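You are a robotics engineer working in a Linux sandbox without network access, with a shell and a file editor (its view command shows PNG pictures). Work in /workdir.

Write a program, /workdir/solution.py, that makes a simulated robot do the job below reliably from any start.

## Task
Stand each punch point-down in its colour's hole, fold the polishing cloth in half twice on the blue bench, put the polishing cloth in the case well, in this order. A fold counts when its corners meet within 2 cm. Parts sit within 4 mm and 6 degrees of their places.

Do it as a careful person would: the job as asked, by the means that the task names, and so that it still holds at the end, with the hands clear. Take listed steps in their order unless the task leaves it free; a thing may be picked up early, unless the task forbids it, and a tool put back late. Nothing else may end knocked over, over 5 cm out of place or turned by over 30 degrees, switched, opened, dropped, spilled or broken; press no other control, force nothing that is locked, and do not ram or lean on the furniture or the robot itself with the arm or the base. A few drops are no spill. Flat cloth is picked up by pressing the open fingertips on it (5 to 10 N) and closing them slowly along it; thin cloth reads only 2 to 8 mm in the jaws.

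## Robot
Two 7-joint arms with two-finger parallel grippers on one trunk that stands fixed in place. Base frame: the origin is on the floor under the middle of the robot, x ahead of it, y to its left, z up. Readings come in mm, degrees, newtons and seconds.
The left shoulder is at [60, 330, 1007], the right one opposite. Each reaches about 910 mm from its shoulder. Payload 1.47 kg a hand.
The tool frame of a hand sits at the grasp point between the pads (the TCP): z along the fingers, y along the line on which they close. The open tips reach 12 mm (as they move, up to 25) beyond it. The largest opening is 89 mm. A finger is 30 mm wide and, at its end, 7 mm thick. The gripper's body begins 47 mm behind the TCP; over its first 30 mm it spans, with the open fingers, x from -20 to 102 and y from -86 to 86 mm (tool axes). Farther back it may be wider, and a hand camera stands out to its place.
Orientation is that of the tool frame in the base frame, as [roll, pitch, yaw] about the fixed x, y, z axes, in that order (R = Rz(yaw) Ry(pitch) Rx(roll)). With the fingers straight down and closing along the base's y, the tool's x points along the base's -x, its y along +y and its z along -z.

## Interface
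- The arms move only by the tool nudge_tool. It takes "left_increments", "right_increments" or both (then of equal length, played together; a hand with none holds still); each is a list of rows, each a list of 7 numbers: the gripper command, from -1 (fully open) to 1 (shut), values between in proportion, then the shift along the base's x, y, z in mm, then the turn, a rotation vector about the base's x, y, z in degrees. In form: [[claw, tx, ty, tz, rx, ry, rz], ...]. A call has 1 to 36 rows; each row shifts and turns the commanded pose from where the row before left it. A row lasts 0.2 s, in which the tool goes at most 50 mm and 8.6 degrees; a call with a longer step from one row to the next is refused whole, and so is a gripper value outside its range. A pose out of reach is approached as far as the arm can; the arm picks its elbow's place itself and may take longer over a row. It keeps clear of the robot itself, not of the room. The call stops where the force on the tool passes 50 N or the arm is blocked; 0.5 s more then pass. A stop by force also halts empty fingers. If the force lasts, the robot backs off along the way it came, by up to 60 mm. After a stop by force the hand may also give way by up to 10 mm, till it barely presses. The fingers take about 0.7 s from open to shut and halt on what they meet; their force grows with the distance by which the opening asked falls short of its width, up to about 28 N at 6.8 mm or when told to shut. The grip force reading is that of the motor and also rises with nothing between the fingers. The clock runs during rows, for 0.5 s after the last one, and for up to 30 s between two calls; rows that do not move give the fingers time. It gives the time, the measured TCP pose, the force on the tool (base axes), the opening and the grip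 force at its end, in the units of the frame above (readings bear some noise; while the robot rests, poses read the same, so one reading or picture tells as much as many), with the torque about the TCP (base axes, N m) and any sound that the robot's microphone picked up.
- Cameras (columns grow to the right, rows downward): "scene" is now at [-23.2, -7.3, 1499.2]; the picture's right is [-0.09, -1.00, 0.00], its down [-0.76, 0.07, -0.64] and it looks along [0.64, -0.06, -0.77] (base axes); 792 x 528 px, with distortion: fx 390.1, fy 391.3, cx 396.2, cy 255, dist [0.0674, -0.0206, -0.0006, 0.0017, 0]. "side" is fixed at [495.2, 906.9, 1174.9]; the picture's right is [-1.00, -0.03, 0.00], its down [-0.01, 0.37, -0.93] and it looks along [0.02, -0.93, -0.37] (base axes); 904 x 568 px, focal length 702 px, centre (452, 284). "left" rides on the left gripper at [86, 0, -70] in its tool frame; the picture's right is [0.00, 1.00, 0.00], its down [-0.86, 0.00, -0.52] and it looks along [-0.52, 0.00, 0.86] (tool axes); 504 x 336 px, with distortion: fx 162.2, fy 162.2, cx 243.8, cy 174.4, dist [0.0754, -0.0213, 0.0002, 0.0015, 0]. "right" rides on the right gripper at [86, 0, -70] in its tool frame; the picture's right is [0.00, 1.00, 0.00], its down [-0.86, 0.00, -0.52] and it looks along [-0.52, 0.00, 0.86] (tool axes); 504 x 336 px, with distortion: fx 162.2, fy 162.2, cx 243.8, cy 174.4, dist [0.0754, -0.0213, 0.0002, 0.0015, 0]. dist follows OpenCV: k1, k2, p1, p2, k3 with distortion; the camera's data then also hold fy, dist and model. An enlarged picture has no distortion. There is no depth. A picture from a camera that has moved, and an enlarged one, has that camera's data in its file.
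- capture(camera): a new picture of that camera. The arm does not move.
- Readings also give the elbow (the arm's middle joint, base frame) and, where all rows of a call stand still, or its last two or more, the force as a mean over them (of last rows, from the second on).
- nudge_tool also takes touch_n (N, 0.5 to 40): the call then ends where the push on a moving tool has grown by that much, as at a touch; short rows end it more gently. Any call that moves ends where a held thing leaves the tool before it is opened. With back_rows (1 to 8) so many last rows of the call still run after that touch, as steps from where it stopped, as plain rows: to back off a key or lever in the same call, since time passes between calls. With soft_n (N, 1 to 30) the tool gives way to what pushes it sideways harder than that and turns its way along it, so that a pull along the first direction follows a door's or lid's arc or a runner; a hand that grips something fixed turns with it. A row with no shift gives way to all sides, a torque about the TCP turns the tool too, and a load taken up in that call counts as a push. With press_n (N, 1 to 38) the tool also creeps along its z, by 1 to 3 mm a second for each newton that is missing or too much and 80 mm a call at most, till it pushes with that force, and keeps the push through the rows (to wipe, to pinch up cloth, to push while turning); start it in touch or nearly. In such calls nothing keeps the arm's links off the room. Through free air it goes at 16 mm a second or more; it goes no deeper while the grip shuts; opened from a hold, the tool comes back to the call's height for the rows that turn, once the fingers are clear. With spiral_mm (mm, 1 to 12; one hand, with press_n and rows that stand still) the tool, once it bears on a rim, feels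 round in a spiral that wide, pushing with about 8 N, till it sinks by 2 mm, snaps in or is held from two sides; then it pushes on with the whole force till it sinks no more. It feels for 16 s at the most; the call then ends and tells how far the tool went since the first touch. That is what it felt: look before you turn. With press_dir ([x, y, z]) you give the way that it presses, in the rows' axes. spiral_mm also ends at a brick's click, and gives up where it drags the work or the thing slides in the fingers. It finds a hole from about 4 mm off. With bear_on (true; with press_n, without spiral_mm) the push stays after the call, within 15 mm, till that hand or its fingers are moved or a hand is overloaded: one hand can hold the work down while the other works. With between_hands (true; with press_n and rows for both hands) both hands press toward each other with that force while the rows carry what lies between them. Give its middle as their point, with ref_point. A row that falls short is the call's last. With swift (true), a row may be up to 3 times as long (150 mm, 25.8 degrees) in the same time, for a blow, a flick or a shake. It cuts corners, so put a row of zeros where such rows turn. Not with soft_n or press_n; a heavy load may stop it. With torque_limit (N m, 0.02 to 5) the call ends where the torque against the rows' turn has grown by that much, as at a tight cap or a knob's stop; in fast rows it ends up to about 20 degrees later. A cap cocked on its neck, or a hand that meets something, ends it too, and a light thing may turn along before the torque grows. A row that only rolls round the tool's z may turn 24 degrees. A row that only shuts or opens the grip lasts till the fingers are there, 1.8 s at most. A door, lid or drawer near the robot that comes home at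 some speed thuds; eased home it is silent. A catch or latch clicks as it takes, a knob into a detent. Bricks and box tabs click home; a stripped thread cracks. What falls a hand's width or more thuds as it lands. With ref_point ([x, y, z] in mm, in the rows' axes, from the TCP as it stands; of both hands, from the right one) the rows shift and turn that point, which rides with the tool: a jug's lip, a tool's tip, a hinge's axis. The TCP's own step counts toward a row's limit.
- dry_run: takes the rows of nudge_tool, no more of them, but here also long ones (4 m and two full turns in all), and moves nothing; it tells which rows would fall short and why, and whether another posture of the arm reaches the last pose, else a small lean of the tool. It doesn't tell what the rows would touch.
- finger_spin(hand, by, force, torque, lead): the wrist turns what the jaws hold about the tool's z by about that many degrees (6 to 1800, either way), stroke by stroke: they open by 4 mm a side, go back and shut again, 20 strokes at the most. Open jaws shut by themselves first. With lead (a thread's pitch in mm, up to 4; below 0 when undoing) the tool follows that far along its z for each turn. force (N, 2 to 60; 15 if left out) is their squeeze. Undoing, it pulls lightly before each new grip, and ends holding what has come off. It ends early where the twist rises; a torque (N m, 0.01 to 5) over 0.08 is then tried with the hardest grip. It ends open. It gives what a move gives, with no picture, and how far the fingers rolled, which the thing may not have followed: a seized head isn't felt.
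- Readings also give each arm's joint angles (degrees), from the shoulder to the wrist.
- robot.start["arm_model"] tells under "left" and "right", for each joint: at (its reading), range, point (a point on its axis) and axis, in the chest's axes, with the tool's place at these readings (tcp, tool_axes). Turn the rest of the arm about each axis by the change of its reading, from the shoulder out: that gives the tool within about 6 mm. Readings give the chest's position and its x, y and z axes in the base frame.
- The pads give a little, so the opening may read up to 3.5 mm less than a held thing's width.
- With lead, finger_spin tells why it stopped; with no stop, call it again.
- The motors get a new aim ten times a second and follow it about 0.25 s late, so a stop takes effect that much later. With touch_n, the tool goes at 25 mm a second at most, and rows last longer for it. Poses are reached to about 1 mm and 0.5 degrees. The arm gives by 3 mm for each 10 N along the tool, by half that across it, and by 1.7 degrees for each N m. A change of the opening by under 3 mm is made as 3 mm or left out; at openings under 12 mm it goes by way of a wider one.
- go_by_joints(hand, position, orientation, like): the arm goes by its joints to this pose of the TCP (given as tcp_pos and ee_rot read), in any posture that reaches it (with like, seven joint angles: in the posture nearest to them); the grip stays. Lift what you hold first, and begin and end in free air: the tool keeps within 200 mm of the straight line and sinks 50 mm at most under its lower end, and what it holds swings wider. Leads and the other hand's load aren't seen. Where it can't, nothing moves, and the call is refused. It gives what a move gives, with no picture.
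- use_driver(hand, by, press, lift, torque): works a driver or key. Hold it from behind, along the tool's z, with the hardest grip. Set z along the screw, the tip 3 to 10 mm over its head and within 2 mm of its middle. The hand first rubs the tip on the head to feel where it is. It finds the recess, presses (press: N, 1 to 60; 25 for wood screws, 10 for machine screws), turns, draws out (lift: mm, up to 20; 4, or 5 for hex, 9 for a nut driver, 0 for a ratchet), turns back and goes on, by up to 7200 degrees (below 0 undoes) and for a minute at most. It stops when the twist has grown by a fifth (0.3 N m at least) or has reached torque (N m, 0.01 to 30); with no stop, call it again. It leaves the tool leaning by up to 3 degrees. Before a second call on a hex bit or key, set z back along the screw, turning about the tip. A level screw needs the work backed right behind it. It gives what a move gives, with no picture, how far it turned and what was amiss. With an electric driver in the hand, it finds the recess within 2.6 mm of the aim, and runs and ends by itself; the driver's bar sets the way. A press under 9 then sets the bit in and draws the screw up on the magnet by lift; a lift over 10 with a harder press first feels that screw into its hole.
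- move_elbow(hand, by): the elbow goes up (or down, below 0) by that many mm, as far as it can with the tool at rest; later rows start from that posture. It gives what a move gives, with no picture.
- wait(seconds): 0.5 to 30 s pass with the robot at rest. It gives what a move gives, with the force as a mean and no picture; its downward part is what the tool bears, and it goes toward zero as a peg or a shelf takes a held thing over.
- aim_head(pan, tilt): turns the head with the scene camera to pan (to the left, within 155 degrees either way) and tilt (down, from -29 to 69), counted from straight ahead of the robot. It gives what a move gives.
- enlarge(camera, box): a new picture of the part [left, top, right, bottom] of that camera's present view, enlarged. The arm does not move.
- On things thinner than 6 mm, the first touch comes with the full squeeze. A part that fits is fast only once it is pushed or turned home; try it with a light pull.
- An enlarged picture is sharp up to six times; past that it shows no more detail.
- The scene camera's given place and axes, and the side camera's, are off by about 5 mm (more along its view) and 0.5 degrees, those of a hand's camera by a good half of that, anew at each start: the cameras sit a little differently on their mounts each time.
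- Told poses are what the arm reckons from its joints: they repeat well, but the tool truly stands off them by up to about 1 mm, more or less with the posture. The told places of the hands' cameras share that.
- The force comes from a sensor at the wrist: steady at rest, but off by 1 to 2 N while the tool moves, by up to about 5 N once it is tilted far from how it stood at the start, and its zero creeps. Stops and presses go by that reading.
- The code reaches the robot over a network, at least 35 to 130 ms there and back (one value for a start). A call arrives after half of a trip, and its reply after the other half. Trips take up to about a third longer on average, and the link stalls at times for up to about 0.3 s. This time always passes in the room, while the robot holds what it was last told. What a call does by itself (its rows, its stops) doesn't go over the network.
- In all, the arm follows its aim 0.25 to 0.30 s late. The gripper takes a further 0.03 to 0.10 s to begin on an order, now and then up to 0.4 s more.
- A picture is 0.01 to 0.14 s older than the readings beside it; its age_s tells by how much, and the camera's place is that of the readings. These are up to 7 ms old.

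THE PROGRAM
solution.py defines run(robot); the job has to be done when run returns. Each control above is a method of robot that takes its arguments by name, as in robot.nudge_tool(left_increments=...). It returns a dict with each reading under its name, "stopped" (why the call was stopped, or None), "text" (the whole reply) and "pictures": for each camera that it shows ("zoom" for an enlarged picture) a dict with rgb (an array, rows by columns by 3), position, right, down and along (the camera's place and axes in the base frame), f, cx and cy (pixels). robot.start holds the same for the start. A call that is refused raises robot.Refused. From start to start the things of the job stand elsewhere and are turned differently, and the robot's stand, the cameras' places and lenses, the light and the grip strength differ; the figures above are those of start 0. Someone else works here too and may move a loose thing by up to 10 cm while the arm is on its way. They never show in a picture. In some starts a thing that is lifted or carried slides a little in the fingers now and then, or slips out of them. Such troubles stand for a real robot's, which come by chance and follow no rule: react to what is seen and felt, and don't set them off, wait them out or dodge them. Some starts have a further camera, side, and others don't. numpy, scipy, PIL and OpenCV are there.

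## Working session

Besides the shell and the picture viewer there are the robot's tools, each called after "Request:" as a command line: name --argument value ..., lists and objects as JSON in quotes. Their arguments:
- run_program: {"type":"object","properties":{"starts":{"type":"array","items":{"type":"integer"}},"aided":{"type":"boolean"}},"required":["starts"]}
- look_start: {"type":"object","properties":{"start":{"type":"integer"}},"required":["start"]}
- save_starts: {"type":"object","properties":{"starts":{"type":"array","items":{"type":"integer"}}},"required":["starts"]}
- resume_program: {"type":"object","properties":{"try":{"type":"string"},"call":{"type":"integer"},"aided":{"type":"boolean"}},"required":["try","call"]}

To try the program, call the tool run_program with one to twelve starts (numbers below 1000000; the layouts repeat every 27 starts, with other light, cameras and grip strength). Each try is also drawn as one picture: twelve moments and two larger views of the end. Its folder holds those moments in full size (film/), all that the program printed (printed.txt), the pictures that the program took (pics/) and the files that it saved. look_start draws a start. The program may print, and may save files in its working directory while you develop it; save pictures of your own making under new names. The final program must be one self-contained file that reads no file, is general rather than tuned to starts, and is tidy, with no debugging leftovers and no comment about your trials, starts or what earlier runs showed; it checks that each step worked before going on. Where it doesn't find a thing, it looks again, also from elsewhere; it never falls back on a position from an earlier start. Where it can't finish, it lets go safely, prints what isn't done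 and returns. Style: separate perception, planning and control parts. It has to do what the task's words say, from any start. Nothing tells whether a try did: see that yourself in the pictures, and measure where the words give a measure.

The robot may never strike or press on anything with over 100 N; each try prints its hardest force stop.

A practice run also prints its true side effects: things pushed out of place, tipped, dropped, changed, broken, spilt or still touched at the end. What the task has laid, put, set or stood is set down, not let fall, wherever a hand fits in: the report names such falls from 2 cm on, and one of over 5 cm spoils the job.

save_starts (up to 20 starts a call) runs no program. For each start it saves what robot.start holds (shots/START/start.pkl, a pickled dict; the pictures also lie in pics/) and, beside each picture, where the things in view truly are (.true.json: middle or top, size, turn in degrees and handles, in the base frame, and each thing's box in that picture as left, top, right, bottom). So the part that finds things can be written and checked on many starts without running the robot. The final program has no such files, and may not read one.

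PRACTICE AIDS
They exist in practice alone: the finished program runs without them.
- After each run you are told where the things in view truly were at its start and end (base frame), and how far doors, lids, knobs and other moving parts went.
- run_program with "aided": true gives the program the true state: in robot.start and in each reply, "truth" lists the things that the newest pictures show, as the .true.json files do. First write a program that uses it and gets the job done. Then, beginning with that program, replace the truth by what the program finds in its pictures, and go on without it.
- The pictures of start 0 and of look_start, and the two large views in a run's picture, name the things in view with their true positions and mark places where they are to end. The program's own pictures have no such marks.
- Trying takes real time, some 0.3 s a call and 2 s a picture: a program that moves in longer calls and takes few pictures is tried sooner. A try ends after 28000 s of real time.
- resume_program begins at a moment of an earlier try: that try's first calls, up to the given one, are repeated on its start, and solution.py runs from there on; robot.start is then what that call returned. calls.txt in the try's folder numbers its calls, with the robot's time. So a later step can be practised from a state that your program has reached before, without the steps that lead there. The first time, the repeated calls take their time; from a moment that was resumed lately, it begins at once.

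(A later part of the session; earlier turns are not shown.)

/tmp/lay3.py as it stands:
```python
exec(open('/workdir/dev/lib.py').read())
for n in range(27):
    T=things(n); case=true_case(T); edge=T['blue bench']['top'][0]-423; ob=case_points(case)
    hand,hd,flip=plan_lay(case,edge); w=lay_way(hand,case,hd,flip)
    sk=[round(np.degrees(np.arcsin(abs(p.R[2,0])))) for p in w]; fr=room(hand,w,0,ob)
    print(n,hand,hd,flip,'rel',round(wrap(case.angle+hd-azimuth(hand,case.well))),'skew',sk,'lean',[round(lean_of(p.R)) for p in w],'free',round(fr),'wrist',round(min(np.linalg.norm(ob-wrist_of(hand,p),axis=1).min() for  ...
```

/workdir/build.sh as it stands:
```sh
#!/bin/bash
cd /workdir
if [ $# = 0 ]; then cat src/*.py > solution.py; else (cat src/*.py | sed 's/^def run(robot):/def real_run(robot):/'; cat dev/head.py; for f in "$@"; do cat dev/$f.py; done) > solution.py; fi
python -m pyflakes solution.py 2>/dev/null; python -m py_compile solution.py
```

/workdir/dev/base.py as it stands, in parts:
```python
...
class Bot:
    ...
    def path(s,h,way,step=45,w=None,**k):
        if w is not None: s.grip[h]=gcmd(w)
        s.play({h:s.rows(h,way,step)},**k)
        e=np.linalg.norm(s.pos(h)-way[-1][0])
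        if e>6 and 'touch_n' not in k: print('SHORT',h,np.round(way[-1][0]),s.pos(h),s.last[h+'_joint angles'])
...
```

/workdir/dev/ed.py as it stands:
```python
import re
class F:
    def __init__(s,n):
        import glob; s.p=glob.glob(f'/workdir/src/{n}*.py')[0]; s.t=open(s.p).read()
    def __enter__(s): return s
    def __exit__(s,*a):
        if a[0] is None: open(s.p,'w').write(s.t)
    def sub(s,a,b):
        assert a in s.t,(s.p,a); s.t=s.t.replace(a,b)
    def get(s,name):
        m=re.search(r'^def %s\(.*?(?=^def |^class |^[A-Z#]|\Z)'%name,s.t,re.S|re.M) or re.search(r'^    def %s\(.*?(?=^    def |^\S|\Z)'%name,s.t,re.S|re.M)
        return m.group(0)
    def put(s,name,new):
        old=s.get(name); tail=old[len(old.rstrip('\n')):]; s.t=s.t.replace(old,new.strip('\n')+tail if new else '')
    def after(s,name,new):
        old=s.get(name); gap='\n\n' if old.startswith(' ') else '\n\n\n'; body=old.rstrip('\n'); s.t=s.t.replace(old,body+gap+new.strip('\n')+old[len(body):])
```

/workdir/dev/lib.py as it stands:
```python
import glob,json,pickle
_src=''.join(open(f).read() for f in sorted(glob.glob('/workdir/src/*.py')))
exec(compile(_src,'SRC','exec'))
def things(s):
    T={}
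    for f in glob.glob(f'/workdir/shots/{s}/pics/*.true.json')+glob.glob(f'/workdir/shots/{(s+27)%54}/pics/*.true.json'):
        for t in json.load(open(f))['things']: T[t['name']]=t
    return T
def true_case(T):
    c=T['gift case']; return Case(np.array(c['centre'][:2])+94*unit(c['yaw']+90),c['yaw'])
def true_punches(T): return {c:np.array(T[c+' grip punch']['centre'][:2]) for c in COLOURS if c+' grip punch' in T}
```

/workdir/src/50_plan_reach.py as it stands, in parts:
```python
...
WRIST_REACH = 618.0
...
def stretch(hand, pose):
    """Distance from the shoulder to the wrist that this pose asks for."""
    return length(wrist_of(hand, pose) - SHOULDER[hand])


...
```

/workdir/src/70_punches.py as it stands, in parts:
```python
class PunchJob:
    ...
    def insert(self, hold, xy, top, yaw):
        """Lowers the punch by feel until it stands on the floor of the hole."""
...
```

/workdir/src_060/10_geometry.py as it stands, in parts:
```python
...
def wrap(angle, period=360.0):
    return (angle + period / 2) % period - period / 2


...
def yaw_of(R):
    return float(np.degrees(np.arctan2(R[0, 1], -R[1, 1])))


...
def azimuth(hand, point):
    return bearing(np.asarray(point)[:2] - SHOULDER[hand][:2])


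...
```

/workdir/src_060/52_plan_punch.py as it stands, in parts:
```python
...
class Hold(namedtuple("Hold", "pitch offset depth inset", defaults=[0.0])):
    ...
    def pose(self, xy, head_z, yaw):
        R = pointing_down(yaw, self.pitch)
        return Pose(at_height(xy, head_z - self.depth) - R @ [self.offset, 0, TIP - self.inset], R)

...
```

Request:
run_program --starts '[0]' --aided true

```text
start 0: the program ran to its end; ended at 22 s after 34 calls; force stops 0; side effects: none; picture: runs/063_start0/film.png
truly, at the start (base frame, mm): gift case middle [584.0, 55.0, 771.0], turned -21.0 degrees; white grip punch middle [702.0, -238.0, 802.0], turned -95.0 degrees; yellow grip punch middle [579.0, -226.0, 804.0], turned -95.0 degrees; orange grip punch middle [764.0, -243.0, 806.0], turned -95.0 degrees; red grip punch middle [641.0, -232.0, 808.0], turned -95.0 degrees; pink grip punch middle [795.0, -246.0, 810.0], turned -95.0 degrees; purple grip punch middle [548.0, -223.0, 812.0], turned -95.0 degrees; blue grip punch middle [672.0, -235.0, 814.0], turned -95.0 degrees; green grip punch middle [734.0, -241.0, 816.0], turned -95.0 degrees; black grip punch middle [610.0, -229.0, 818.0], turned -95.0 degrees; polishing cloth middle [578.0, 357.0, 756.0], its own corners [[617.0, 404.0, 741.0], [651.0, 302.0, 760.0], [620.0, 237.0, 741.0], [488.0, 411.0, 741.0]], 36% lying open; blue bench top [755.0, 150.0, 740.0], turned -90.0 degrees; case well top [577.0, 37.0, 746.0], turned -21.0 degrees
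truly, at the end (base frame, mm): gift case middle [584.0, 55.0, 771.0], turned -21.0 degrees; white grip punch middle [702.0, -238.0, 802.0], turned -95.0 degrees; yellow grip punch middle [579.0, -226.0, 804.0], turned -95.0 degrees; orange grip punch middle [764.0, -243.0, 806.0], turned -95.0 degrees; red grip punch middle [641.0, -232.0, 808.0], turned -95.0 degrees; pink grip punch middle [795.0, -246.0, 810.0], turned -95.0 degrees; purple grip punch middle [548.0, -223.0, 812.0], turned -95.0 degrees; blue grip punch middle [672.0, -235.0, 814.0], turned -95.0 degrees; green grip punch middle [734.0, -241.0, 816.0], turned -95.0 degrees; black grip punch middle [610.0, -229.0, 818.0], turned -95.0 degrees; polishing cloth middle [578.0, 357.0, 756.0], its own corners [[617.0, 404.0, 741.0], [651.0, 302.0, 760.0], [620.0, 237.0, 741.0], [488.0, 411.0, 741.0]], 36% lying open; blue bench top [755.0, 150.0, 740.0], turned -90.0 degrees; case well top [577.0, 37.0, 746.0], turned -21.0 degrees
{'at': [38.99, -17.76, -15.14, 122.68, -4.74, 74.53, -154.16], 'range': [[-175.0, 175.0], [-116.0, 118.0], [-175.0, 175.0], [-3.0, 181.0], [-175.0, 175.0], [-95.0, 178.0], [-175.0, 175.0]], 'point': [[60.0, 330.0, 0.0], [60.0, 330.0, 0.0], [-9.5, 386.2, 279.0], [36.7, 366.5, 294.5], [355.2, 219.6, 277.7], [355.2, 219.6, 277.7], [423.6, 186.5, 180.7]], 'axis': [[0.0, 0.0, -1.0], [0.6291, 0.7773, 0.0], [0.2371, -0.1919, -0.9524], [0.414, 0.9068, -0.0796], [-0.8677, 0.4196, 0.2665], [0.4353, 0.9003, -0.0001], [-0.0002, 0.0002, 1.0]], 'slides': [False, False, False, False, False, False, False], 'tcp': [423.7, 186.5, 30.9], 'tool_axes': [[-1.0, -0.0006, -0.0002], [-0.0006, 1.0, -0.0002], [0.0002, -0.0002, -1.0]]}
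0 left [0, 180] 18 ok
1 left [180, 0] 9 ok
3 left [180, 0] 14 ok
4 left [180, 0] 9 ok
6 left [180, 0] 8 ok
11 left [0, 180] 18 ok
12 left [180, 0] 14 ok
13 left [180, 0] 9 ok
13 left [0, 0] 16 ok
14 left [0, 180] 20 ok
15 left [180, 0] 8 ok
16 left [180, 0] 10 ok
18 left [180, 0] 9 ok
19 left [0, 180] 17 ok
20 left [180, 0] 8 ok
21 left [180, 0] 10 ok
22 left [180, 0] 8 ok
24 left [0, 180] 19 ok
2 right [0, 180] 14 ok
5 right [180, 0] 11 ok
7 right [0, 180] 14 ok
8 right [0, 180] 11 ok
9 right [0, 180] 10 ok
10 right [0, 180] 15 ok
17 right [0, 180] 14 ok
23 right [0, 180] 14 ok
25 right [180, 0] 8 ok
26 right [180, 0] 10 ok
sim 19.5 real 37 calls 34
```

```bash
cd /workdir; grep -n "reachable(\|room(" src/*.py | cut -c1-170; cat > /tmp/e.py <<'E'
import sys; sys.path.insert(0,'/workdir/dev')
from ed import F
with F('50') as f:
    f.put('reachable','''
def reachable(hand, pose, margin=0.0, most_swivel=150.0):
    swivel = abs(wrap(yaw_of(pose.R) - azimuth(hand, pose.p)))
    return stretch(hand, pose) < WRIST_REACH - margin and swivel < most_swivel
''')
with F('54') as f:
    f.sub('if reachable(hand, pose) else -50.0','if reachable(hand, pose, 0, 160) else -50.0')
    f.sub('3 * max(0, 12 - free)','6 * max(0, 10 - free)')
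E
python /tmp/e.py;python /tmp/lay3.py | cut -c1-150; ./build.sh all
```

```text
src/50_plan_reach.py:23:def reachable(hand, pose, margin=0.0):
src/52_plan_punch.py:24:               for yaw in yaws if reachable(RIGHT, hold.pose(xy, raised, yaw))]
src/53_plan_rescue.py:43:        if bite > 3 and slant < 0.7 and reachable(hand, pose, 12):
src/53_plan_rescue.py:44:            free = room(hand, [backed(pose, by) for by in (0, 20, 50)], SIDE_OPENING, obstacles)
src/53_plan_rescue.py:74:        if all(reachable(hand, pose, 12) for pose in way):
src/53_plan_rescue.py:75:            free = room(hand, [Pose(pose.p + 0.08 * out, pose.R) for pose in way], RAKE_OPENING, obstacles)
src/53_plan_rescue.py:89:                free = room(RIGHT, way + [backed(way[0], 40)], SIDE_OPENING, obstacles)
src/53_plan_rescue.py:105:            if reachable(hand, pose, 40) and clearance(pose, 30, solid_points(spot, case, rack, standing)) > 25:
src/54_plan_cloth.py:73:def room(hand, poses, opening, obstacles):
src/54_plan_cloth.py:75:    return min(clearance(pose, opening, obstacles) if reachable(hand, pose) else -50.0 for pose in poses)
src/54_plan_cloth.py:86:        if max(lean_of(pose.R) for pose in way) < most and room(LEFT, way, SHOVE_OPENING, obstacles) > 10:
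src/54_plan_cloth.py:140:    choices = [ways for ways in choices if all(room(hand, way, PINCH_OPENING, obstacles) > margin
src/54_plan_cloth.py:204:        free = min(room(hand, way, 0, obstacles), wrist - 75)
src/54_plan_cloth.py:218:            if lean_of(pose.R) < most and room(hand, [pose], PINCH_OPENING, obstacles) > 8:
src/74_cloth.py:63:            if room(LEFT, way, 0, case_points(bench.case)) > 10 and bench.travel(LEFT, way[0], 0):
0 left 0 180 rel 9 skew [0, 0, 0, 0, 0, 0] lean [45, 55, 50, 42, 37, 35] free 18 wrist 119 swivel [-83, -80]
1 left 180 0 rel 32 skew [8, 3, 0, 0, 0, 0] lean [61, 60, 50, 42, 37, 35] free 18 wrist 173 swivel [123, 126]
2 right 0 180 rel 33 skew [0, 0, 0, 0, 0, 0] lean [45, 55, 50, 42, 37, 35] free 18 wrist 113 swivel [-62, -53]
3 left 180 0 rel -70 skew [14, 6, 2, 0, 0, 0] lean [54, 59, 51, 42, 37, 35] free 18 wrist 93 swivel [19, 14]
4 left 180 0 rel 21 skew [5, 2, 0, 0, 0, 0] lean [61, 62, 50, 42, 37, 35] free 18 wrist 155 swivel [112, 113]
5 right 180 0 rel 52 skew [0, 0, 0, 0, 0, 0] lean [45, 55, 50, 42, 37, 35] free 18 wrist 199 swivel [134, 147]
6 left 180 0 rel 10 skew [0, 0, 0, 0, 0, 0] lean [45, 55, 50, 42, 37, 35] free 18 wrist 142 swivel [98, 101]
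7 right 0 180 rel 39 skew [8, 1, 0, 0, 0, 0] lean [57, 56, 50, 42, 37, 35] free 18 wrist 112 swivel [-55, -47]
8 right 0 180 rel 71 skew [6, 0, 0, 0, 0, 0] lean [49, 55, 50, 42, 37, 35] free 18 wrist 133 swivel [-28, -13]
9 right 0 180 rel 84 skew [15, 8, 9, 9, 9, 10] lean [51, 58, 52, 44, 38, 36] free 8 wrist 124 swivel [-4, 7]
10 right 0 180 rel 16 skew [2, 0, 0, 0, 0, 0] lean [53, 55, 50, 42, 37, 35] free 18 wrist 113 swivel [-76, -72]
11 left 0 180 rel 14 skew [3, 0, 0, 0, 0, 0] lean [58, 55, 50, 42, 37, 35] free 18 wrist 114 swivel [-78, -75]
12 left 180 0 rel -72 skew [13, 4, 1, 0, 0, 0] lean [53, 57, 50, 42, 37, 35] free 18 wrist 100 swivel [20, 13]
13 left 180 0 rel 58 skew [0, 0, 0, 0, 0, 0] lean [45, 55, 50, 42, 37, 35] free 18 wrist 203 swivel [140, 154]
14 left 0 180 rel -9 skew [0, 0, 0, 0, 0, 0] lean [47, 55, 50, 42, 37, 35] free 18 wrist 154 swivel [-98, -100]
15 left 180 0 rel 22 skew [0, 0, 0, 0, 0, 0] lean [45, 55, 50, 42, 37, 35] free 18 wrist 168 swivel [108, 115]
16 left 180 0 rel 41 skew [7, 0, 0, 0, 0, 0] lean [56, 55, 50, 42, 37, 35] free 18 wrist 191 swivel [125, 135]
17 right 0 180 rel 30 skew [4, 0, 0, 0, 0, 0] lean [53, 55, 50, 42, 37, 35] free 18 wrist 112 swivel [-64, -57]
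18 left 180 0 rel 5 skew [0, 0, 0, 0, 0, 0] lean [45, 55, 50, 42, 37, 35] free 18 wrist 130 swivel [94, 95]
19 left 0 180 rel 35 skew [0, 0, 0, 0, 0, 0] lean [45, 55, 50, 42, 37, 35] free 18 wrist 114 swivel [-60, -50]
20 left 180 0 rel 18 skew [0, 0, 0, 0, 0, 0] lean [45, 55, 50, 42, 37, 35] free 18 wrist 160 swivel [105, 110]
21 left 180 0 rel -15 skew [0, 0, 0, 0, 0, 0] lean [45, 55, 50, 42, 37, 35] free 18 wrist 90 swivel [77, 73]
22 left 180 0 rel 23 skew [0, 0, 0, 0, 0, 0] lean [45, 55, 50, 42, 37, 35] free 18 wrist 169 swivel [109, 115]
23 right 0 180 rel 25 skew [0, 0, 0, 0, 0, 0] lean [45, 55, 50, 42, 37, 35] free 18 wrist 111 swivel [-68, -62]
24 left 0 180 rel 16 skew [1, 0, 0, 0, 0, 0] lean [51, 55, 50, 42, 37, 35] free 18 wrist 112 swivel [-76, -72]
25 right 180 0 rel -29 skew [0, 0, 0, 0, 0, 0] lean [46, 55, 50, 42, 37, 35] free 18 wrist 87 swivel [65, 57]
26 right 180 0 rel 27 skew [0, 0, 0, 0, 0, 0] lean [45, 55, 50, 42, 37, 35] free 18 wrist 176 swivel [113, 120]
```

Request:
run_program --starts '[121,117,108,122,133,119]' --aided true

```text
start 121: the program ran to its end; ended at 1413 s after 761 calls; force stops 0; side effects: none; picture: runs/064_start121/film.png
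truly, at the start (base frame, mm): gift case middle [618.0, -22.0, 771.0], turned -153.0 degrees; white grip punch middle [628.0, -340.0, 802.0], turned -105.0 degrees; yellow grip punch middle [508.0, -308.0, 804.0], turned -105.0 degrees; orange grip punch middle [688.0, -356.0, 806.0], turned -105.0 degrees; red grip punch middle [568.0, -324.0, 808.0], turned -105.0 degrees; pink grip punch middle [718.0, -364.0, 810.0], turned -105.0 degrees; purple grip punch middle [479.0, -300.0, 812.0], turned -105.0 degrees; blue grip punch middle [598.0, -332.0, 814.0], turned -105.0 degrees; green grip punch middle [658.0, -348.0, 816.0], turned -105.0 degrees; black grip punch middle [538.0, -316.0, 818.0], turned -105.0 degrees; polishing cloth middle [495.0, 351.0, 756.0], its own corners [[502.0, 414.0, 741.0], [569.0, 338.0, 778.0], [574.0, 257.0, 741.0], [359.0, 352.0, 741.0]], 38% lying open; blue bench top [755.0, 100.0, 740.0], turned -90.0 degrees; case well top [610.0, -5.0, 746.0], turned -153.0 degrees; tempering block middle [598.0, -332.0, 771.0], turned -15.0 degrees
truly, at the end (base frame, mm): gift case middle [618.0, -22.0, 771.0], turned -153.0 degrees; white grip punch middle [771.0, -49.0, 802.0], turned -73.0 degrees; yellow grip punch middle [744.0, -63.0, 804.0], turned -83.0 degrees; orange grip punch middle [717.0, -77.0, 806.0], turned -74.0 degrees; red grip punch middle [689.0, -91.0, 808.0], turned -83.0 degrees; pink grip punch middle [661.0, -106.0, 810.0], turned -81.0 degrees; purple grip punch middle [634.0, -120.0, 812.0], turned -89.0 degrees; blue grip punch middle [607.0, -134.0, 814.0], turned -89.0 degrees; green grip punch middle [579.0, -148.0, 816.0], turned -80.0 degrees; black grip punch middle [552.0, -163.0, 818.0], turned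 -90.0 degrees; polishing cloth middle [597.0, -9.0, 752.0], its own corners [[621.0, 84.0, 753.0], [632.0, 75.0, 747.0], [636.0, 81.0, 748.0], [634.0, 83.0, 750.0]], 27% lying open; blue bench top [755.0, 100.0, 740.0], turned -90.0 degrees; case well top [610.0, -5.0, 746.0], turned -153.0 degrees
2] (array([616.,  -7.]), -15.0) | open 0.24 top 85 d [33, 70, 110]  [622.0, -1.0, 765.0]
#613 1133  hold (7.7, 17.0)
#623 1149 case [661.0, -105.8] 207.6
#625 1150 cloth well [608.7, -5.7] None | open 0.20 top 65 d [24, 42, 65, 80, 102, 136] [3, 5, 1, 6] [532.0, 326.0, 760.0]
#630 1156 cloth [530.0, 324.7] | open 0.20 top 65 d [24, 42, 65, 80, 102, 136] [3, 5, 1, 6] 
#630 1156 folded? [-29.1, 50.2] 0.651
#630 1156 folded? [-29.1, -97.3] 0.651
#630 1156 flat? 0.175 [88.4, 161.8, 44.3, 170.9]
#637 1167 cloth [415.3, 427.3] | open 0.21 top 50 d [6, 54, 59, 101, 105, 156] [1, 5, 3, 3] 
#637 1167 corner [518.2, 429.3] 188.7 20.6
#644 1184 cloth [617.2, 368.2] | open 0.40 top 29 d [49, 217, 265]  
#644 1184 folded? [11.9, -7.3] 0.718
#644 1184 flat? 0.379 [64.6, 261.2, 158.0, 215.5]
#650 1200 cloth [457.5, 428.7] | open 0.42 top 36 d [58, 240, 284]  
#650 1200 corner [597.0, 438.1] 202.1 12.7
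#657 1214 cloth [545.4, 354.2] | open 0.95 top 10 d [282, 391, 416] [1, 1, 1, 8] 
#657 1214 folded? [148.8, 3.7] 0.916
#657 1214 flat? 0.932 [278.4, 278.8, 285.2, 285.4]
#679 1254 cloth [545.2, 354.0] | open 0.99 top 9 d [288, 406, 420] [1, 1, 1, 6] 
#679 1254 tent [546.5, 355.3] -55.7 [11.0, 12.0, 15.0, 17.0, 15.0, 6.0, 2.0, 1.0]
#688 1280  hold (2.4, 22.3) (2.4, 28.3)
#697 1300 cloth [582.7, 298.9] | open 0.52 top 14 d [7, 8, 293, 294, 297, 299] [1, 2, 2, 9] 
#697 1300 folded? [5.1, 5.2] 0.949
#703 1310 cloth [500.3, 596.9] | open 0.51 top 14 d [7, 8, 294, 295, 298, 299] [1, 2, 2, 9] 
#713 1327 cloth [503.8, 595.8] | open 0.51 top 10 d [6, 7, 292, 292, 296, 296] [1, 2, 2, 8] 
#720 1336 cloth [457.2, 599.8] | open 0.51 top 9 d [8, 20, 288, 293, 293, 298] [-10, 2, 2, 9] 
#722 1342  hold (2.4, 27.8)
#724 1345  page 293.3 14.3 -1.6
#730 1355 cloth [531.6, 595.7] | open 0.26 top 31 d [4, 19, 19, 33, 34, 36] 600,663,22 605,666,4 602,669,4 595,634,6 
#736 1363 cloth [532.5, 595.7] | open 0.26 top 30 d [4, 18, 18, 33, 34, 36] 601,663,21 605,666,4 602,669,4 595,634,6 
#736 1363 folded? [1.4, 3.4] 0.970
#738 1367 case [661.0, -105.2] 207.6
#738 1367 lay left [180, 0]
#745 1379 cloth [377.0, 597.8] | open 0.27 top 31 d [6, 18, 18, 31, 31, 34] 444,667,21 450,670,4 446,674,4 441,640,7 
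#748 1387  hold (6.4, 28.3)
#757 1409 case [661.4, -105.3] 207.6
#759 1410 cloth well [609.0, -5.2] (array([597., -11.]), -13.1) | open 0.27 top 52 d [3, 7, 9, 13, 15, 16] 621,84,13 632,75,7 636,81,8 634,83,10 [597.0, -9.0, 752.0]
#759 1410 folded? [7.3, 10.4] 0.954
Done.
sim 1413.4 real 3199 calls 761

start 117: the program ran to its end; ended at 965 s after 507 calls; force stops 0; side effects: none; picture: runs/064_start117/film.png
truly, at the start (base frame, mm): gift case middle [708.0, -91.0, 771.0], turned 104.0 degrees; white grip punch middle [627.0, -393.0, 802.0], turned -100.0 degrees; yellow grip punch middle [505.0, -373.0, 804.0], turned -100.0 degrees; orange grip punch middle [688.0, -403.0, 806.0], turned -100.0 degrees; red grip punch middle [566.0, -383.0, 808.0], turned -100.0 degrees; pink grip punch middle [719.0, -408.0, 810.0], turned -100.0 degrees; purple grip punch middle [474.0, -367.0, 812.0], turned -100.0 degrees; blue grip punch middle [597.0, -388.0, 814.0], turned -100.0 degrees; green grip punch middle [658.0, -398.0, 816.0], turned -100.0 degrees; black grip punch middle [536.0, -378.0, 818.0], turned -100.0 degrees; polishing cloth middle [548.0, 296.0, 756.0], its own corners [[582.0, 341.0, 744.0], [643.0, 271.0, 745.0], [597.0, 206.0, 741.0], [403.0, 345.0, 741.0]], 39% lying open; blue bench top [805.0, 50.0, 740.0], turned -90.0 degrees; case well top [727.0, -86.0, 746.0], turned 104.0 degrees
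truly, at the end (base frame, mm): gift case middle [708.0, -91.0, 771.0], turned 104.0 degrees; white grip punch middle [648.0, -234.0, 802.0], turned -150.0 degrees; yellow grip punch middle [640.0, -204.0, 804.0], turned -147.0 degrees; orange grip punch middle [633.0, -174.0, 806.0], turned -1.0 degrees; red grip punch middle [625.0, -144.0, 808.0], turned 0.0 degrees; pink grip punch middle [617.0, -114.0, 810.0], turned -1.0 degrees; purple grip punch middle [610.0, -84.0, 812.0], turned -1.0 degrees; blue grip punch middle [602.0, -53.0, 814.0], turned -1.0 degrees; green grip punch middle [595.0, -23.0, 816.0], turned -1.0 degrees; black grip punch middle [587.0, 6.0, 818.0], turned -61.0 degrees; polishing cloth middle [738.0, -98.0, 750.0], its own corners [[795.0, -25.0, 747.0], [799.0, -16.0, 747.0], [791.0, -15.0, 751.0], [788.0, -17.0, 753.0]], 28% lying open; blue bench top [805.0, 50.0, 740.0], turned -90.0 degrees; case well top [727.0, -86.0, 746.0], turned 104.0 degrees

#356 668 folded? [-14.6, 47.9] 0.692
#356 668 folded? [-14.6, -99.6] 0.692
#356 668 flat? 0.207 [120.9, 173.7, 65.1, 144.5]
#362 678 cloth [470.4, 385.7] | open 0.28 top 46 d [21, 29, 170, 173, 189, 193] [5, 1, 1, 16] 
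#362 678 corner [571.9, 416.5] 204.8 9.4
#369 696 cloth [641.5, 344.1] | open 0.53 top 35 d [23, 103, 275, 295, 296, 318] [1, 1, 1, 1] 
#369 696 folded? [24.5, 4.3] 0.840
#369 696 flat? 0.497 [138.4, 289.3, 168.7, 272.2]
#375 708 cloth [510.0, 394.8] | open 0.53 top 26 d [30, 292, 316]  
#375 708 corner [665.9, 406.4] 169.9 4.2
#382 726 cloth [594.6, 319.9] | open 0.67 top 17 d [145, 295, 415]  
#382 726 folded? [147.3, 1.0] 0.626
#382 726 flat? 0.627 [284.5, 143.8, 283.4, 289.2]
#388 738 cloth [480.2, 389.9] | open 0.67 top 29 d [144, 293, 407]  
#388 738 corner [611.5, 421.8] 193.6 5.6
#395 756 cloth [598.3, 330.3] | open 0.98 top 10 d [285, 391, 422] [1, 1, 1, 3] 
#395 756 folded? [145.6, 7.0] 0.927
#395 756 flat? 0.943 [281.8, 282.6, 280.4, 288.1]
#417 794 cloth [600.7, 330.0] | open 1.00 top 5 d [289, 405, 422] [1, 1, 1, 3] 
#417 794 tent [602.4, 330.0] -56.7 [13.0, 14.0, 17.0, 17.0, 15.0, 8.0, 5.0, 4.0]
#426 822  hold (2.4, 28.3) (2.4, 28.4)
#435 840 cloth [650.6, 256.1] | open 0.51 top 18 d [5, 6, 292, 296, 297, 301] [1, 3, 2, 1] 
#435 840 folded? [4.6, 6.9] 0.948
#441 851 cloth [551.0, 598.6] | open 0.51 top 18 d [6, 8, 292, 296, 298, 302] [1, 3, 1, 1] 
#451 868 cloth [552.0, 597.2] | open 0.50 top 21 d [5, 10, 291, 294, 297, 300] [1, 3, 1, 1] 
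#457 876 cloth [508.9, 598.8] | open 0.50 top 27 d [6, 9, 288, 292, 293, 297] [-9, -6, 1, 1] 
#459 883  hold (2.8, 28.4)
#461 886  page 288.6 10.7 0.8
#467 895 cloth [588.3, 596.2] | open 0.28 top 23 d [5, 9, 9, 9, 12, 13] 655,669,5 664,671,3 657,666,2 662,659,1 
#473 903 cloth [588.9, 596.3] | open 0.28 top 23 d [5, 9, 9, 9, 12, 13] 657,669,5 666,671,3 659,666,2 664,659,1 
#473 903 folded? [4.8, 6.7] 0.968
#475 906 case [617.3, -114.7] 104.3
#475 906 lay right [0, 180]
#482 921 cloth [429.0, 210.0] | open 0.28 top 14 d [5, 8, 9, 10, 11, 13] 495,285,5 505,286,3 498,282,2 503,275,1 
#489 930 cloth [428.3, 91.1] | open 0.30 top 11 d [5, 9, 9, 9, 12, 13] 495,166,5 504,168,3 497,163,2 502,156,1 
#494 942  hold (4.8, 27.8)
#503 960 case [617.9, -113.6] 104.4
#505 961 cloth well [727.4, -85.6] (array([ 738., -102.]), -2.1) | open 0.28 top 22 d [4, 9, 10, 11, 12, 13] 795,-25,7 799,-16,7 791,-15,11 788,-17,13 [738.0, -98.0, 750.0]
#505 961 folded? [9.3, 9.8] 0.950
Done.
sim 965.0 real 2008 calls 507

start 108: the program ran to its end; ended at 686 s after 357 calls; force stops 0; side effects: none; picture: runs/064_start108/film.png
truly, at the start (base frame, mm): gift case middle [584.0, 55.0, 771.0], turned -21.0 degrees; white grip punch middle [702.0, -238.0, 802.0], turned -95.0 degrees; yellow grip punch middle [579.0, -226.0, 804.0], turned -95.0 degrees; orange grip punch middle [764.0, -243.0, 806.0], turned -95.0 degrees; red grip punch middle [641.0, -232.0, 808.0], turned -95.0 degrees; pink grip punch middle [795.0, -246.0, 810.0], turned -95.0 degrees; purple grip punch middle [548.0, -223.0, 812.0], turned -95.0 degrees; blue grip punch middle [672.0, -235.0, 814.0], turned -95.0 degrees; green grip punch middle [734.0, -241.0, 816.0], turned -95.0 degrees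; black grip punch middle [610.0, -229.0, 818.0], turned -95.0 degrees; polishing cloth middle [578.0, 357.0, 756.0], its own corners [[617.0, 404.0, 741.0], [651.0, 302.0, 760.0], [620.0, 237.0, 741.0], [488.0, 411.0, 741.0]], 36% lying open; blue bench top [755.0, 150.0, 740.0], turned -90.0 degrees; case well top [577.0, 37.0, 746.0], turned -21.0 degrees
truly, at the end (base frame, mm): gift case middle [583.0, 57.0, 771.0], turned -22.0 degrees; white grip punch middle [513.0, 133.0, 761.0], turned 64.0 degrees; yellow grip punch middle [532.0, 179.0, 804.0], turned -109.0 degrees; orange grip punch middle [562.0, 167.0, 806.0], turned -19.0 degrees; red grip punch middle [590.0, 156.0, 808.0], turned -100.0 degrees; pink grip punch middle [619.0, 144.0, 810.0], turned -82.0 degrees; purple grip punch middle [648.0, 132.0, 812.0], turned -102.0 degrees; blue grip punch middle [676.0, 120.0, 814.0], turned -97.0 degrees; green grip punch middle [705.0, 109.0, 816.0], turned -75.0 degrees; black grip punch middle [733.0, 97.0, 818.0], turned -70.0 degrees; polishing cloth middle [565.0, 42.0, 751.0], its own corners [[591.0, -45.0, 747.0], [602.0, -50.0, 749.0], [608.0, -49.0, 749.0], [603.0, -49.0, 750.0]], 27% lying open; blue bench top [755.0, 150.0, 740.0], turned -90.0 degrees; case well top [576.0, 39.0, 746.0], turned -22.0 degrees
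921017, 166.00022587]), 'orange': array([504.13222647, 188.46496524])}
#163 272  spiral [5.9, -11.7, 37.4]
#172 298  spiral [4.4, -3.0, 34.0]
#181 324  spiral [1.1, 0.9, 32.7]
#190 350  spiral [0.3, 2.0, 32.5]
#199 376  spiral [0.2, 2.3, 32.2]
#206 392 rack [671.6, -234.5] -5.4 0
#208 395 case [620.1, 144.8] 337.7
#210 397 holes 8 {}
#212 399 rack [671.1, -235.1] -5.7 0
#214 402 case [619.2, 144.9] 337.9
#216 404 holes 9 {}
#218 406 case [620.1, 144.1] 337.8
#220 408 holes 9 {}
#224 414 case [619.9, 145.1] 337.3
#229 419 cloth [567.1, 339.7] | open 0.36 top 51 d [74, 197, 218]  
#229 419 flat? 0.344 [194.8, 167.4, 135.9, 141.7]
#235 431 cloth [412.8, 548.4] | open 0.35 top 47 d [68, 194, 201]  
#235 431 corner [516.0, 530.6] 186.5 5.8
#242 448 cloth [534.7, 464.5] | open 0.67 top 14 d [91, 291, 424]  
#242 448 flat? 0.629 [363.3, 78.1, 284.1, 285.6]
#248 460 cloth [418.6, 555.1] | open 0.66 top 13 d [91, 294, 423]  
#248 460 corner [565.8, 538.2] 170.6 11.3
#255 478 cloth [553.7, 479.0] | open 0.98 top 7 d [288, 397, 421] [1, 2, 1, 1] 
#255 478 flat? 0.940 [282.9, 282.2, 284.4, 285.8]
#277 520 cloth [552.3, 478.0] | open 1.00 top 3 d [290, 410, 423] [1, 2, 1, 1] 
#277 520 tent [553.8, 478.3] -55.2 [55.0, 48.0, 47.0, 55.0, 55.0, 38.0, 31.0, 29.0]
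#285 555  hold (2.4, 27.9) (2.4, 17.2)
#294 575 cloth [575.9, 444.6] | open 0.52 top 16 d [5, 6, 290, 293, 293, 296] [1, 3, 2, 1] 
#294 575 folded? [2.6, 4.7] 0.969
#300 584 cloth [500.5, 597.7] | open 0.52 top 17 d [5, 6, 294, 298, 298, 302] [1, 3, 2, 1] 
#310 599 cloth [501.7, 596.7] | open 0.52 top 13 d [5, 6, 293, 297, 297, 301] [1, 3, 2, 1] 
#316 608 cloth [461.3, 600.9] | open 0.51 top 14 d [5, 8, 289, 292, 295, 298] [-11, -7, 2, 1] 
#318 616  hold (2.9, 27.9)
#320 618  page 292.3 15.3 -0.8
#326 628 cloth [535.3, 598.2] | open 0.28 top 15 d [4, 5, 5, 8, 8, 11] 601,670,6 612,671,3 604,672,2 607,670,1 
#332 636 cloth [536.0, 598.9] | open 0.28 top 15 d [4, 5, 5, 7, 8, 10] 602,670,6 612,671,3 604,672,2 607,670,1 
#332 636 folded? [2.3, 3.2] 0.973
#334 639 case [619.3, 144.8] 337.3
#334 639 lay left [0, 180]
#340 652 cloth [379.2, 597.6] | open 0.27 top 12 d [5, 5, 5, 8, 8, 11] 444,670,6 454,672,3 446,672,2 450,670,1 
#343 659  hold (5.9, 27.2)
#353 682 case [619.0, 144.2] 337.2
#355 683 cloth well [575.3, 40.0] (array([563.,  47.]), -9.2) | open 0.27 top 35 d [2, 5, 6, 12, 13, 18] 591,-45,7 602,-50,9 608,-49,9 603,-49,10 [565.0, 42.0, 751.0]
#355 683 folded? [8.8, 11.6] 0.950
Done.
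sim 686.4 real 1250 calls 357

start 122: the program ran to its end; ended at 516 s after 286 calls; force stops 0; side effects: none; picture: runs/064_start122/film.png
truly, at the start (base frame, mm): gift case middle [624.0, -90.0, 771.0], turned -47.0 degrees; white grip punch middle [628.0, -417.0, 802.0], turned -112.0 degrees; yellow grip punch middle [514.0, -370.0, 804.0], turned -112.0 degrees; orange grip punch middle [686.0, -440.0, 806.0], turned -112.0 degrees; red grip punch middle [571.0, -393.0, 808.0], turned -112.0 degrees; pink grip punch middle [715.0, -451.0, 810.0], turned -112.0 degrees; purple grip punch middle [485.0, -358.0, 812.0], turned -112.0 degrees; blue grip punch middle [600.0, -405.0, 814.0], turned -112.0 degrees; green grip punch middle [657.0, -428.0, 816.0], turned -112.0 degrees; black grip punch middle [542.0, -382.0, 818.0], turned -112.0 degrees; polishing cloth middle [402.0, 262.0, 758.0], its own corners [[421.0, 325.0, 741.0], [490.0, 266.0, 741.0], [453.0, 147.0, 741.0], [271.0, 290.0, 740.0]], 37% lying open; blue bench top [705.0, 50.0, 740.0], turned -90.0 degrees; case well top [610.0, -103.0, 746.0], turned -47.0 degrees
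truly, at the end (base frame, mm): gift case middle [624.0, -90.0, 771.0], turned -47.0 degrees; white grip punch middle [609.0, 65.0, 802.0], turned -125.0 degrees; yellow grip punch middle [630.0, 42.0, 804.0], turned -134.0 degrees; orange grip punch middle [651.0, 19.0, 806.0], turned -118.0 degrees; red grip punch middle [672.0, -3.0, 808.0], turned -134.0 degrees; pink grip punch middle [693.0, -26.0, 810.0], turned -107.0 degrees; purple grip punch middle [715.0, -49.0, 812.0], turned -134.0 degrees; blue grip punch middle [735.0, -72.0, 814.0], turned -107.0 degrees; green grip punch middle [756.0, -95.0, 816.0], turned -115.0 degrees; black grip punch middle [778.0, -117.0, 818.0], turned -70.0 degrees; polishing cloth middle [602.0, -99.0, 751.0], its own corners [[607.0, -186.0, 747.0], [607.0, -198.0, 747.0], [607.0, -201.0, 749.0], [599.0, -199.0, 749.0]], 28% lying open; blue bench top [705.0, 50.0, 740.0], turned -90.0 degrees; case well top [610.0, -103.0, 746.0], turned -47.0 degrees
#8 13 case [691.5, -28.9] 312.7
#14 23 mount left [-2.8, 0.1, 2.0, 0.1, -0.1, -0.2]
#22 34 case [694.1, -29.0] 312.4
#28 45 mount right [-0.5, -1.9, 0.5, 0.2, -0.1, -0.2]
#33 54 rack [600.1, -404.8] -22.3 9
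#143 232 case [695.0, -26.7] 312.5
#147 240 holes 9 {}
#151 250 case [692.8, -25.9] 312.8
#156 258 cloth [385.3, 244.3] | open 0.37 top 59 d [91, 220, 231]  
#156 258 flat? 0.362 [205.4, 197.4, 145.7, 128.0]
#162 267 cloth [355.6, 460.0] | open 0.39 top 40 d [48, 216, 225]  
#162 267 corner [474.4, 449.0] 188.5 3.6
#169 285 cloth [482.3, 371.4] | open 0.66 top 22 d [89, 292, 425]  
#169 285 flat? 0.623 [372.5, 68.9, 286.9, 286.9]
#175 297 cloth [369.5, 466.2] | open 0.65 top 11 d [88, 295, 422]  
#175 297 corner [514.6, 439.7] 168.6 11.4
#182 315 cloth [499.9, 388.4] | open 0.98 top 7 d [289, 399, 422] [1, 1, 1, 1] 
#182 315 flat? 0.946 [283.7, 282.9, 285.0, 286.8]
#204 355 cloth [501.0, 387.8] | open 1.00 top 5 d [291, 411, 423] [1, 1, 1, 1] 
#204 355 tent [503.0, 388.2] -55.5 [13.0, 13.0, 17.0, 16.0, 15.0, 5.0, 0.0, 0.0]
#213 378  hold (2.8, 19.4) (2.4, 27.9)
#222 397 cloth [552.1, 309.5] | open 0.52 top 18 d [9, 11, 290, 295, 296, 301] [1, 3, 1, 1] 
#222 397 folded? [3.2, 7.6] 0.973
#228 407 cloth [453.2, 597.9] | open 0.52 top 18 d [8, 11, 293, 297, 298, 302] [1, 3, 1, 1] 
#238 424 cloth [454.4, 596.9] | open 0.52 top 14 d [7, 10, 292, 296, 296, 300] [1, 3, 1, 1] 
#244 433 cloth [410.3, 599.8] | open 0.51 top 15 d [9, 10, 288, 293, 294, 299] [-11, -10, 1, 1] 
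#247 441  hold (3.5, 21.1)
#249 444  page 293.8 14.4 -5.0
#255 452 cloth [482.9, 596.3] | open 0.29 top 19 d [5, 7, 8, 8, 10, 12] 551,663,6 560,671,5 553,672,2 554,667,1 
#261 461 cloth [483.4, 596.6] | open 0.29 top 18 d [4, 7, 8, 9, 9, 12] 552,664,6 562,671,5 554,671,2 555,667,1 
#261 461 folded? [3.0, 5.5] 0.972
#263 464 case [692.7, -26.4] 312.8
#263 464 lay left [0, 180]
#269 477 cloth [331.4, 598.3] | open 0.28 top 17 d [5, 7, 8, 8, 9, 12] 400,666,6 409,674,4 401,674,2 403,669,1 
#272 486  hold (5.9, 27.5)
#282 510 case [692.9, -26.0] 312.8
#284 512 cloth well [610.1, -102.9] (array([603., -96.]), -9.9) | open 0.28 top 36 d [4, 8, 8, 12, 15, 15] 607,-186,7 607,-198,7 607,-201,9 599,-199,9 [602.0, -99.0, 751.0]
#284 512 folded? [9.4, 12.1] 0.952
Done.
sim 515.6 real 915 calls 286

start 133: the program ran to its end; ended at 689 s after 396 calls; force stops 0; side effects: none; picture: runs/064_start133/film.png
truly, at the start (base frame, mm): gift case middle [706.0, -107.0, 771.0], turned 171.0 degrees; white grip punch middle [628.0, -401.0, 802.0], turned -88.0 degrees; yellow grip punch middle [504.0, -405.0, 804.0], turned -88.0 degrees; orange grip punch middle [690.0, -399.0, 806.0], turned -88.0 degrees; red grip punch middle [566.0, -403.0, 808.0], turned -88.0 degrees; pink grip punch middle [721.0, -397.0, 810.0], turned -88.0 degrees; purple grip punch middle [474.0, -406.0, 812.0], turned -88.0 degrees; blue grip punch middle [597.0, -402.0, 814.0], turned -88.0 degrees; green grip punch middle [659.0, -400.0, 816.0], turned -88.0 degrees; black grip punch middle [535.0, -404.0, 818.0], turned -88.0 degrees; polishing cloth middle [511.0, 237.0, 756.0], its own corners [[524.0, 301.0, 741.0], [593.0, 264.0, 741.0], [593.0, 129.0, 741.0],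 [354.0, 241.0, 741.0]], 43% lying open; blue bench top [755.0, 0.0, 740.0], turned -90.0 degrees; case well top [709.0, -88.0, 746.0], turned 171.0 degrees
truly, at the end (base frame, mm): gift case middle [706.0, -107.0, 771.0], turned 171.0 degrees; white grip punch middle [814.0, -219.0, 802.0], turned -89.0 degrees; yellow grip punch middle [783.0, -215.0, 804.0], turned -89.0 degrees; orange grip punch middle [752.0, -210.0, 806.0], turned -88.0 degrees; red grip punch middle [722.0, -204.0, 808.0], turned -77.0 degrees; pink grip punch middle [692.0, -199.0, 810.0], turned -66.0 degrees; purple grip punch middle [661.0, -194.0, 812.0], turned -66.0 degrees; blue grip punch middle [630.0, -190.0, 814.0], turned -66.0 degrees; green grip punch middle [599.0, -185.0, 816.0], turned -67.0 degrees; black grip punch middle [569.0, -180.0, 818.0], turned -66.0 degrees; polishing cloth middle [681.0, -88.0, 752.0], its own corners [[757.0, -32.0, 749.0], [771.0, -52.0, 753.0], [771.0, -42.0, 747.0], [766.0, -69.0, 747.0]], 27% lying open; blue bench top [755.0, 0.0, 740.0], turned -90.0 degrees; case well top [709.0, -88.0, 746.0], turned 171.0 degrees
 608,669,1 601,669,5 611,670,2 
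#266 441 cloth [538.0, 599.0] | open 0.28 top 14 d [4, 5, 6, 7, 9, 10] 604,673,2 608,669,1 602,669,5 612,670,2 
#266 441 folded? [2.1, 2.3] 0.965
#268 444 case [692.8, -200.1] 171.0
#268 444 lay right [180, 0]
#274 457 cloth [377.9, 162.3] | open 0.27 top 11 d [4, 5, 6, 6, 9, 10] 443,238,2 447,234,1 442,234,5 451,235,2 
#280 466 cloth [377.8, 90.9] | open 0.27 top 11 d [4, 5, 6, 7, 9, 10] 444,166,2 448,162,1 442,162,5 452,163,2 
#285 477  hold (4.6, 27.8)
#294 496 case [692.0, -199.0] 170.9
#296 497 cloth well [709.8, -87.5] (array([695., -84.]), 2.7) | open 0.29 top 27 d [6, 8, 12, 51, 54, 56] 782,-39,8 776,-41,7 744,-2,27 782,-31,9 [694.0, -83.0, 750.0]
#296 497 folded? [17.9, 30.8] 0.837
#304 522  hold (2.7, 28.0)
#316 543 case [691.9, -198.9] 170.9
#318 545 cloth well [709.8, -87.4] None | open 0.20 top 60 d [12, 38, 45, 46, 53, 60] [1, 1, 7, 4] [509.0, 200.0, 762.0]
#323 552 cloth [515.5, 189.3] | open 0.20 top 60 d [12, 38, 45, 46, 53, 60] [1, 1, 7, 4] 
#323 552 folded? [4.6, 14.0] 0.603
#323 552 folded? [4.6, -133.5] 0.603
#323 552 flat? 0.170 [163.7, 150.9, 133.9, 42.4]
#329 562 cloth [387.2, 419.4] | open 0.20 top 51 d [12, 38, 38, 47, 59, 64] [1, 1, 5, 5] 
#329 562 corner [492.5, 417.5] 181.8 4.9
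#336 579 cloth [602.1, 329.3] | open 0.50 top 17 d [11, 35, 247, 250, 264, 268] [1, 2, 1, 1] 
#336 579 folded? [3.6, -5.2] 0.925
#342 589 cloth [501.7, 598.2] | open 0.49 top 21 d [11, 38, 255, 258, 276, 281] [1, 2, 1, 1] 
#348 599 cloth [455.3, 600.0] | open 0.50 top 19 d [13, 35, 252, 259, 273, 281] [-9, -5, 1, 1] 
#350 606  hold (3.4, 28.3)
#352 609  page 279.6 9.5 -5.0
#358 620 cloth [532.6, 599.2] | open 0.26 top 32 d [4, 18, 22, 38, 39, 48] 588,676,3 607,665,1 591,674,1 562,648,1 
#364 627 cloth [532.8, 599.7] | open 0.26 top 32 d [5, 18, 21, 38, 40, 48] 591,677,3 608,665,1 592,673,1 563,648,1 
#364 627 folded? [0.5, 4.4] 0.935
#366 632 case [692.9, -199.7] 171.0
#366 632 lay right [180, 0]
#372 645 cloth [377.7, 160.7] | open 0.26 top 32 d [3, 17, 20, 38, 38, 47] 435,237,3 452,226,1 437,235,1 408,210,1 
#378 653 cloth [377.6, 91.6] | open 0.27 top 32 d [4, 17, 20, 38, 38, 47] 434,168,3 451,157,1 436,165,1 407,141,1 
#383 664  hold (8.0, 22.7)
#392 684 case [692.1, -199.2] 170.9
#394 685 cloth well [710.0, -87.6] (array([681., -88.]), -0.4) | open 0.27 top 40 d [12, 17, 19, 25, 27, 38] 757,-32,9 771,-52,13 771,-42,7 766,-69,7 [681.0, -88.0, 752.0]
#394 685 folded? [4.1, 9.4] 0.932
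Done.
sim 689.4 real 1453 calls 396

start 119: the program ran to its end; ended at 684 s after 385 calls; force stops 0; side effects: none; picture: runs/064_start119/film.png
truly, at the start (base frame, mm): gift case middle [682.0, -45.0, 771.0], turned -19.0 degrees; white grip punch middle [537.0, -319.0, 802.0], turned -79.0 degrees; yellow grip punch middle [415.0, -343.0, 804.0], turned -79.0 degrees; orange grip punch middle [598.0, -307.0, 806.0], turned -79.0 degrees; red grip punch middle [476.0, -331.0, 808.0], turned -79.0 degrees; pink grip punch middle [628.0, -300.0, 810.0], turned -79.0 degrees; purple grip punch middle [385.0, -350.0, 812.0], turned -79.0 degrees; blue grip punch middle [507.0, -325.0, 814.0], turned -79.0 degrees; green grip punch middle [567.0, -313.0, 816.0], turned -79.0 degrees; black grip punch middle [446.0, -337.0, 818.0], turned -79.0 degrees; polishing cloth middle [444.0, 318.0, 754.0], its own corners [[483.0, 384.0, 741.0], [532.0, 310.0, 741.0], [490.0, 206.0, 741.0], [294.0, 366.0, 741.0]], 42% lying open; blue bench top [655.0, 50.0, 740.0], turned -90.0 degrees; case well top [676.0, -63.0, 746.0], turned -19.0 degrees; tempering block middle [507.0, -325.0, 771.0], turned 11.0 degrees
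truly, at the end (base frame, mm): gift case middle [682.0, -45.0, 771.0], turned -19.0 degrees; white grip punch middle [595.0, 85.0, 802.0], turned -76.0 degrees; yellow grip punch middle [625.0, 74.0, 804.0], turned -67.0 degrees; orange grip punch middle [654.0, 65.0, 806.0], turned -76.0 degrees; red grip punch middle [684.0, 55.0, 808.0], turned -76.0 degrees; pink grip punch middle [713.0, 44.0, 810.0], turned -102.0 degrees; purple grip punch middle [742.0, 34.0, 812.0], turned -69.0 degrees; blue grip punch middle [772.0, 24.0, 814.0], turned -94.0 degrees; green grip punch middle [801.0, 14.0, 816.0], turned -65.0 degrees; black grip punch middle [830.0, 4.0, 818.0], turned -50.0 degrees; polishing cloth middle [663.0, -58.0, 750.0], its own corners [[708.0, -145.0, 750.0], [704.0, -144.0, 754.0], [697.0, -144.0, 747.0], [714.0, -142.0, 747.0]], 27% lying open; blue bench top [655.0, 50.0, 740.0], turned -90.0 degrees; case well top [676.0, -63.0, 746.0], turned -19.0 degrees; tempering block middle [507.0, -325.0, 771.0], turned 11.0 degrees
390 cloth [446.8, 406.9] | open 0.67 top 15 d [145, 293, 415]  
#229 390 flat? 0.633 [287.2, 145.4, 288.8, 287.5]
#235 402 cloth [330.5, 488.3] | open 0.66 top 16 d [150, 289, 413]  
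#235 402 corner [464.1, 502.5] 184.4 3.9
#242 419 cloth [446.6, 406.2] | open 0.97 top 9 d [287, 393, 421] [1, 1, 6, 1] 
#242 419 flat? 0.935 [282.7, 281.5, 285.0, 285.8]
#264 457 cloth [449.1, 404.7] | open 1.00 top 5 d [290, 406, 422] [1, 1, 1, 1] 
#264 457 tent [450.6, 405.2] -51.5 [10.0, 11.0, 14.0, 16.0, 15.0, 4.0, 0.0, 0.0]
#273 482  hold (2.9, 18.5) (2.3, 19.4)
#282 499 cloth [490.7, 351.4] | open 0.52 top 17 d [7, 10, 289, 296, 296, 303] [3, 1, 1, 3] 
#282 499 folded? [2.8, 6.4] 0.961
#288 510 cloth [400.8, 597.1] | open 0.51 top 18 d [7, 11, 290, 297, 297, 304] [2, 1, 1, 3] 
#298 526 cloth [403.6, 595.3] | open 0.52 top 12 d [6, 10, 289, 295, 296, 302] [3, 1, 1, 3] 
#304 535 cloth [363.5, 600.0] | open 0.51 top 12 d [6, 10, 285, 291, 292, 298] [3, 1, -9, -9] 
#306 542  hold (12.5, 26.5)
#308 545  page 291.2 14.8 -4.0
#314 554 cloth [410.5, 603.4] | open 0.31 top 37 d [7, 8, 11, 165, 169, 174] [3, 1, 1, 6] 
#319 561 cloth [409.2, 604.1] | open 0.31 top 37 d [7, 8, 11, 160, 164, 169] [3, 1, 1, 6] 
#319 561 folded? [20.7, 46.8] 0.783
#319 561 folded? [20.7, -100.7] 0.783
#319 561 flat? 0.294 [139.8, 192.7, 156.4, 145.8]
#325 571 cloth [331.0, 496.1] | open 0.32 top 31 d [8, 9, 11, 161, 165, 171] [3, 1, -3, 7] 
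#325 571 corner [447.2, 498.1] 178.7 0.8
#332 588 cloth [490.5, 422.8] | open 0.51 top 7 d [3, 5, 290, 293, 295, 297] [3, 1, 1, 3] 
#332 588 folded? [-0.3, 4.8] 0.967
#338 597 cloth [399.7, 595.7] | open 0.51 top 9 d [3, 5, 294, 296, 298, 300] [3, 1, 1, 3] 
#344 606 cloth [362.6, 600.2] | open 0.51 top 8 d [4, 6, 286, 288, 289, 291] [3, 1, -17, -12] 
#346 613  hold (14.8, 25.6)
#348 615  page 289.2 15.5 -2.6
#354 624 cloth [431.2, 600.5] | open 0.26 top 41 d [4, 16, 19, 57, 60, 76] [3, 1, 8, 2] 
#360 632 cloth [430.5, 601.9] | open 0.26 top 40 d [5, 20, 24, 52, 56, 76] [3, 1, 8, 1] 
#360 632 folded? [2.5, 5.6] 0.936
#362 637 case [712.1, 46.4] 341.0
#362 637 lay left [0, 180]
#368 649 cloth [277.9, 597.8] | open 0.26 top 36 d [4, 21, 24, 54, 57, 78] [3, 1, 8, 1] 
#371 657  hold (5.2, 28.0)
#381 680 case [711.9, 46.3] 340.8
#383 681 cloth well [674.8, -60.4] (array([660., -51.]), -10.1) | open 0.27 top 28 d [6, 7, 10, 11, 12, 17] 708,-145,10 704,-144,14 697,-144,7 714,-142,7 [663.0, -58.0, 750.0]
#383 681 folded? [6.2, 9.5] 0.946
Done.
sim 684.3 real 1245 calls 385
```

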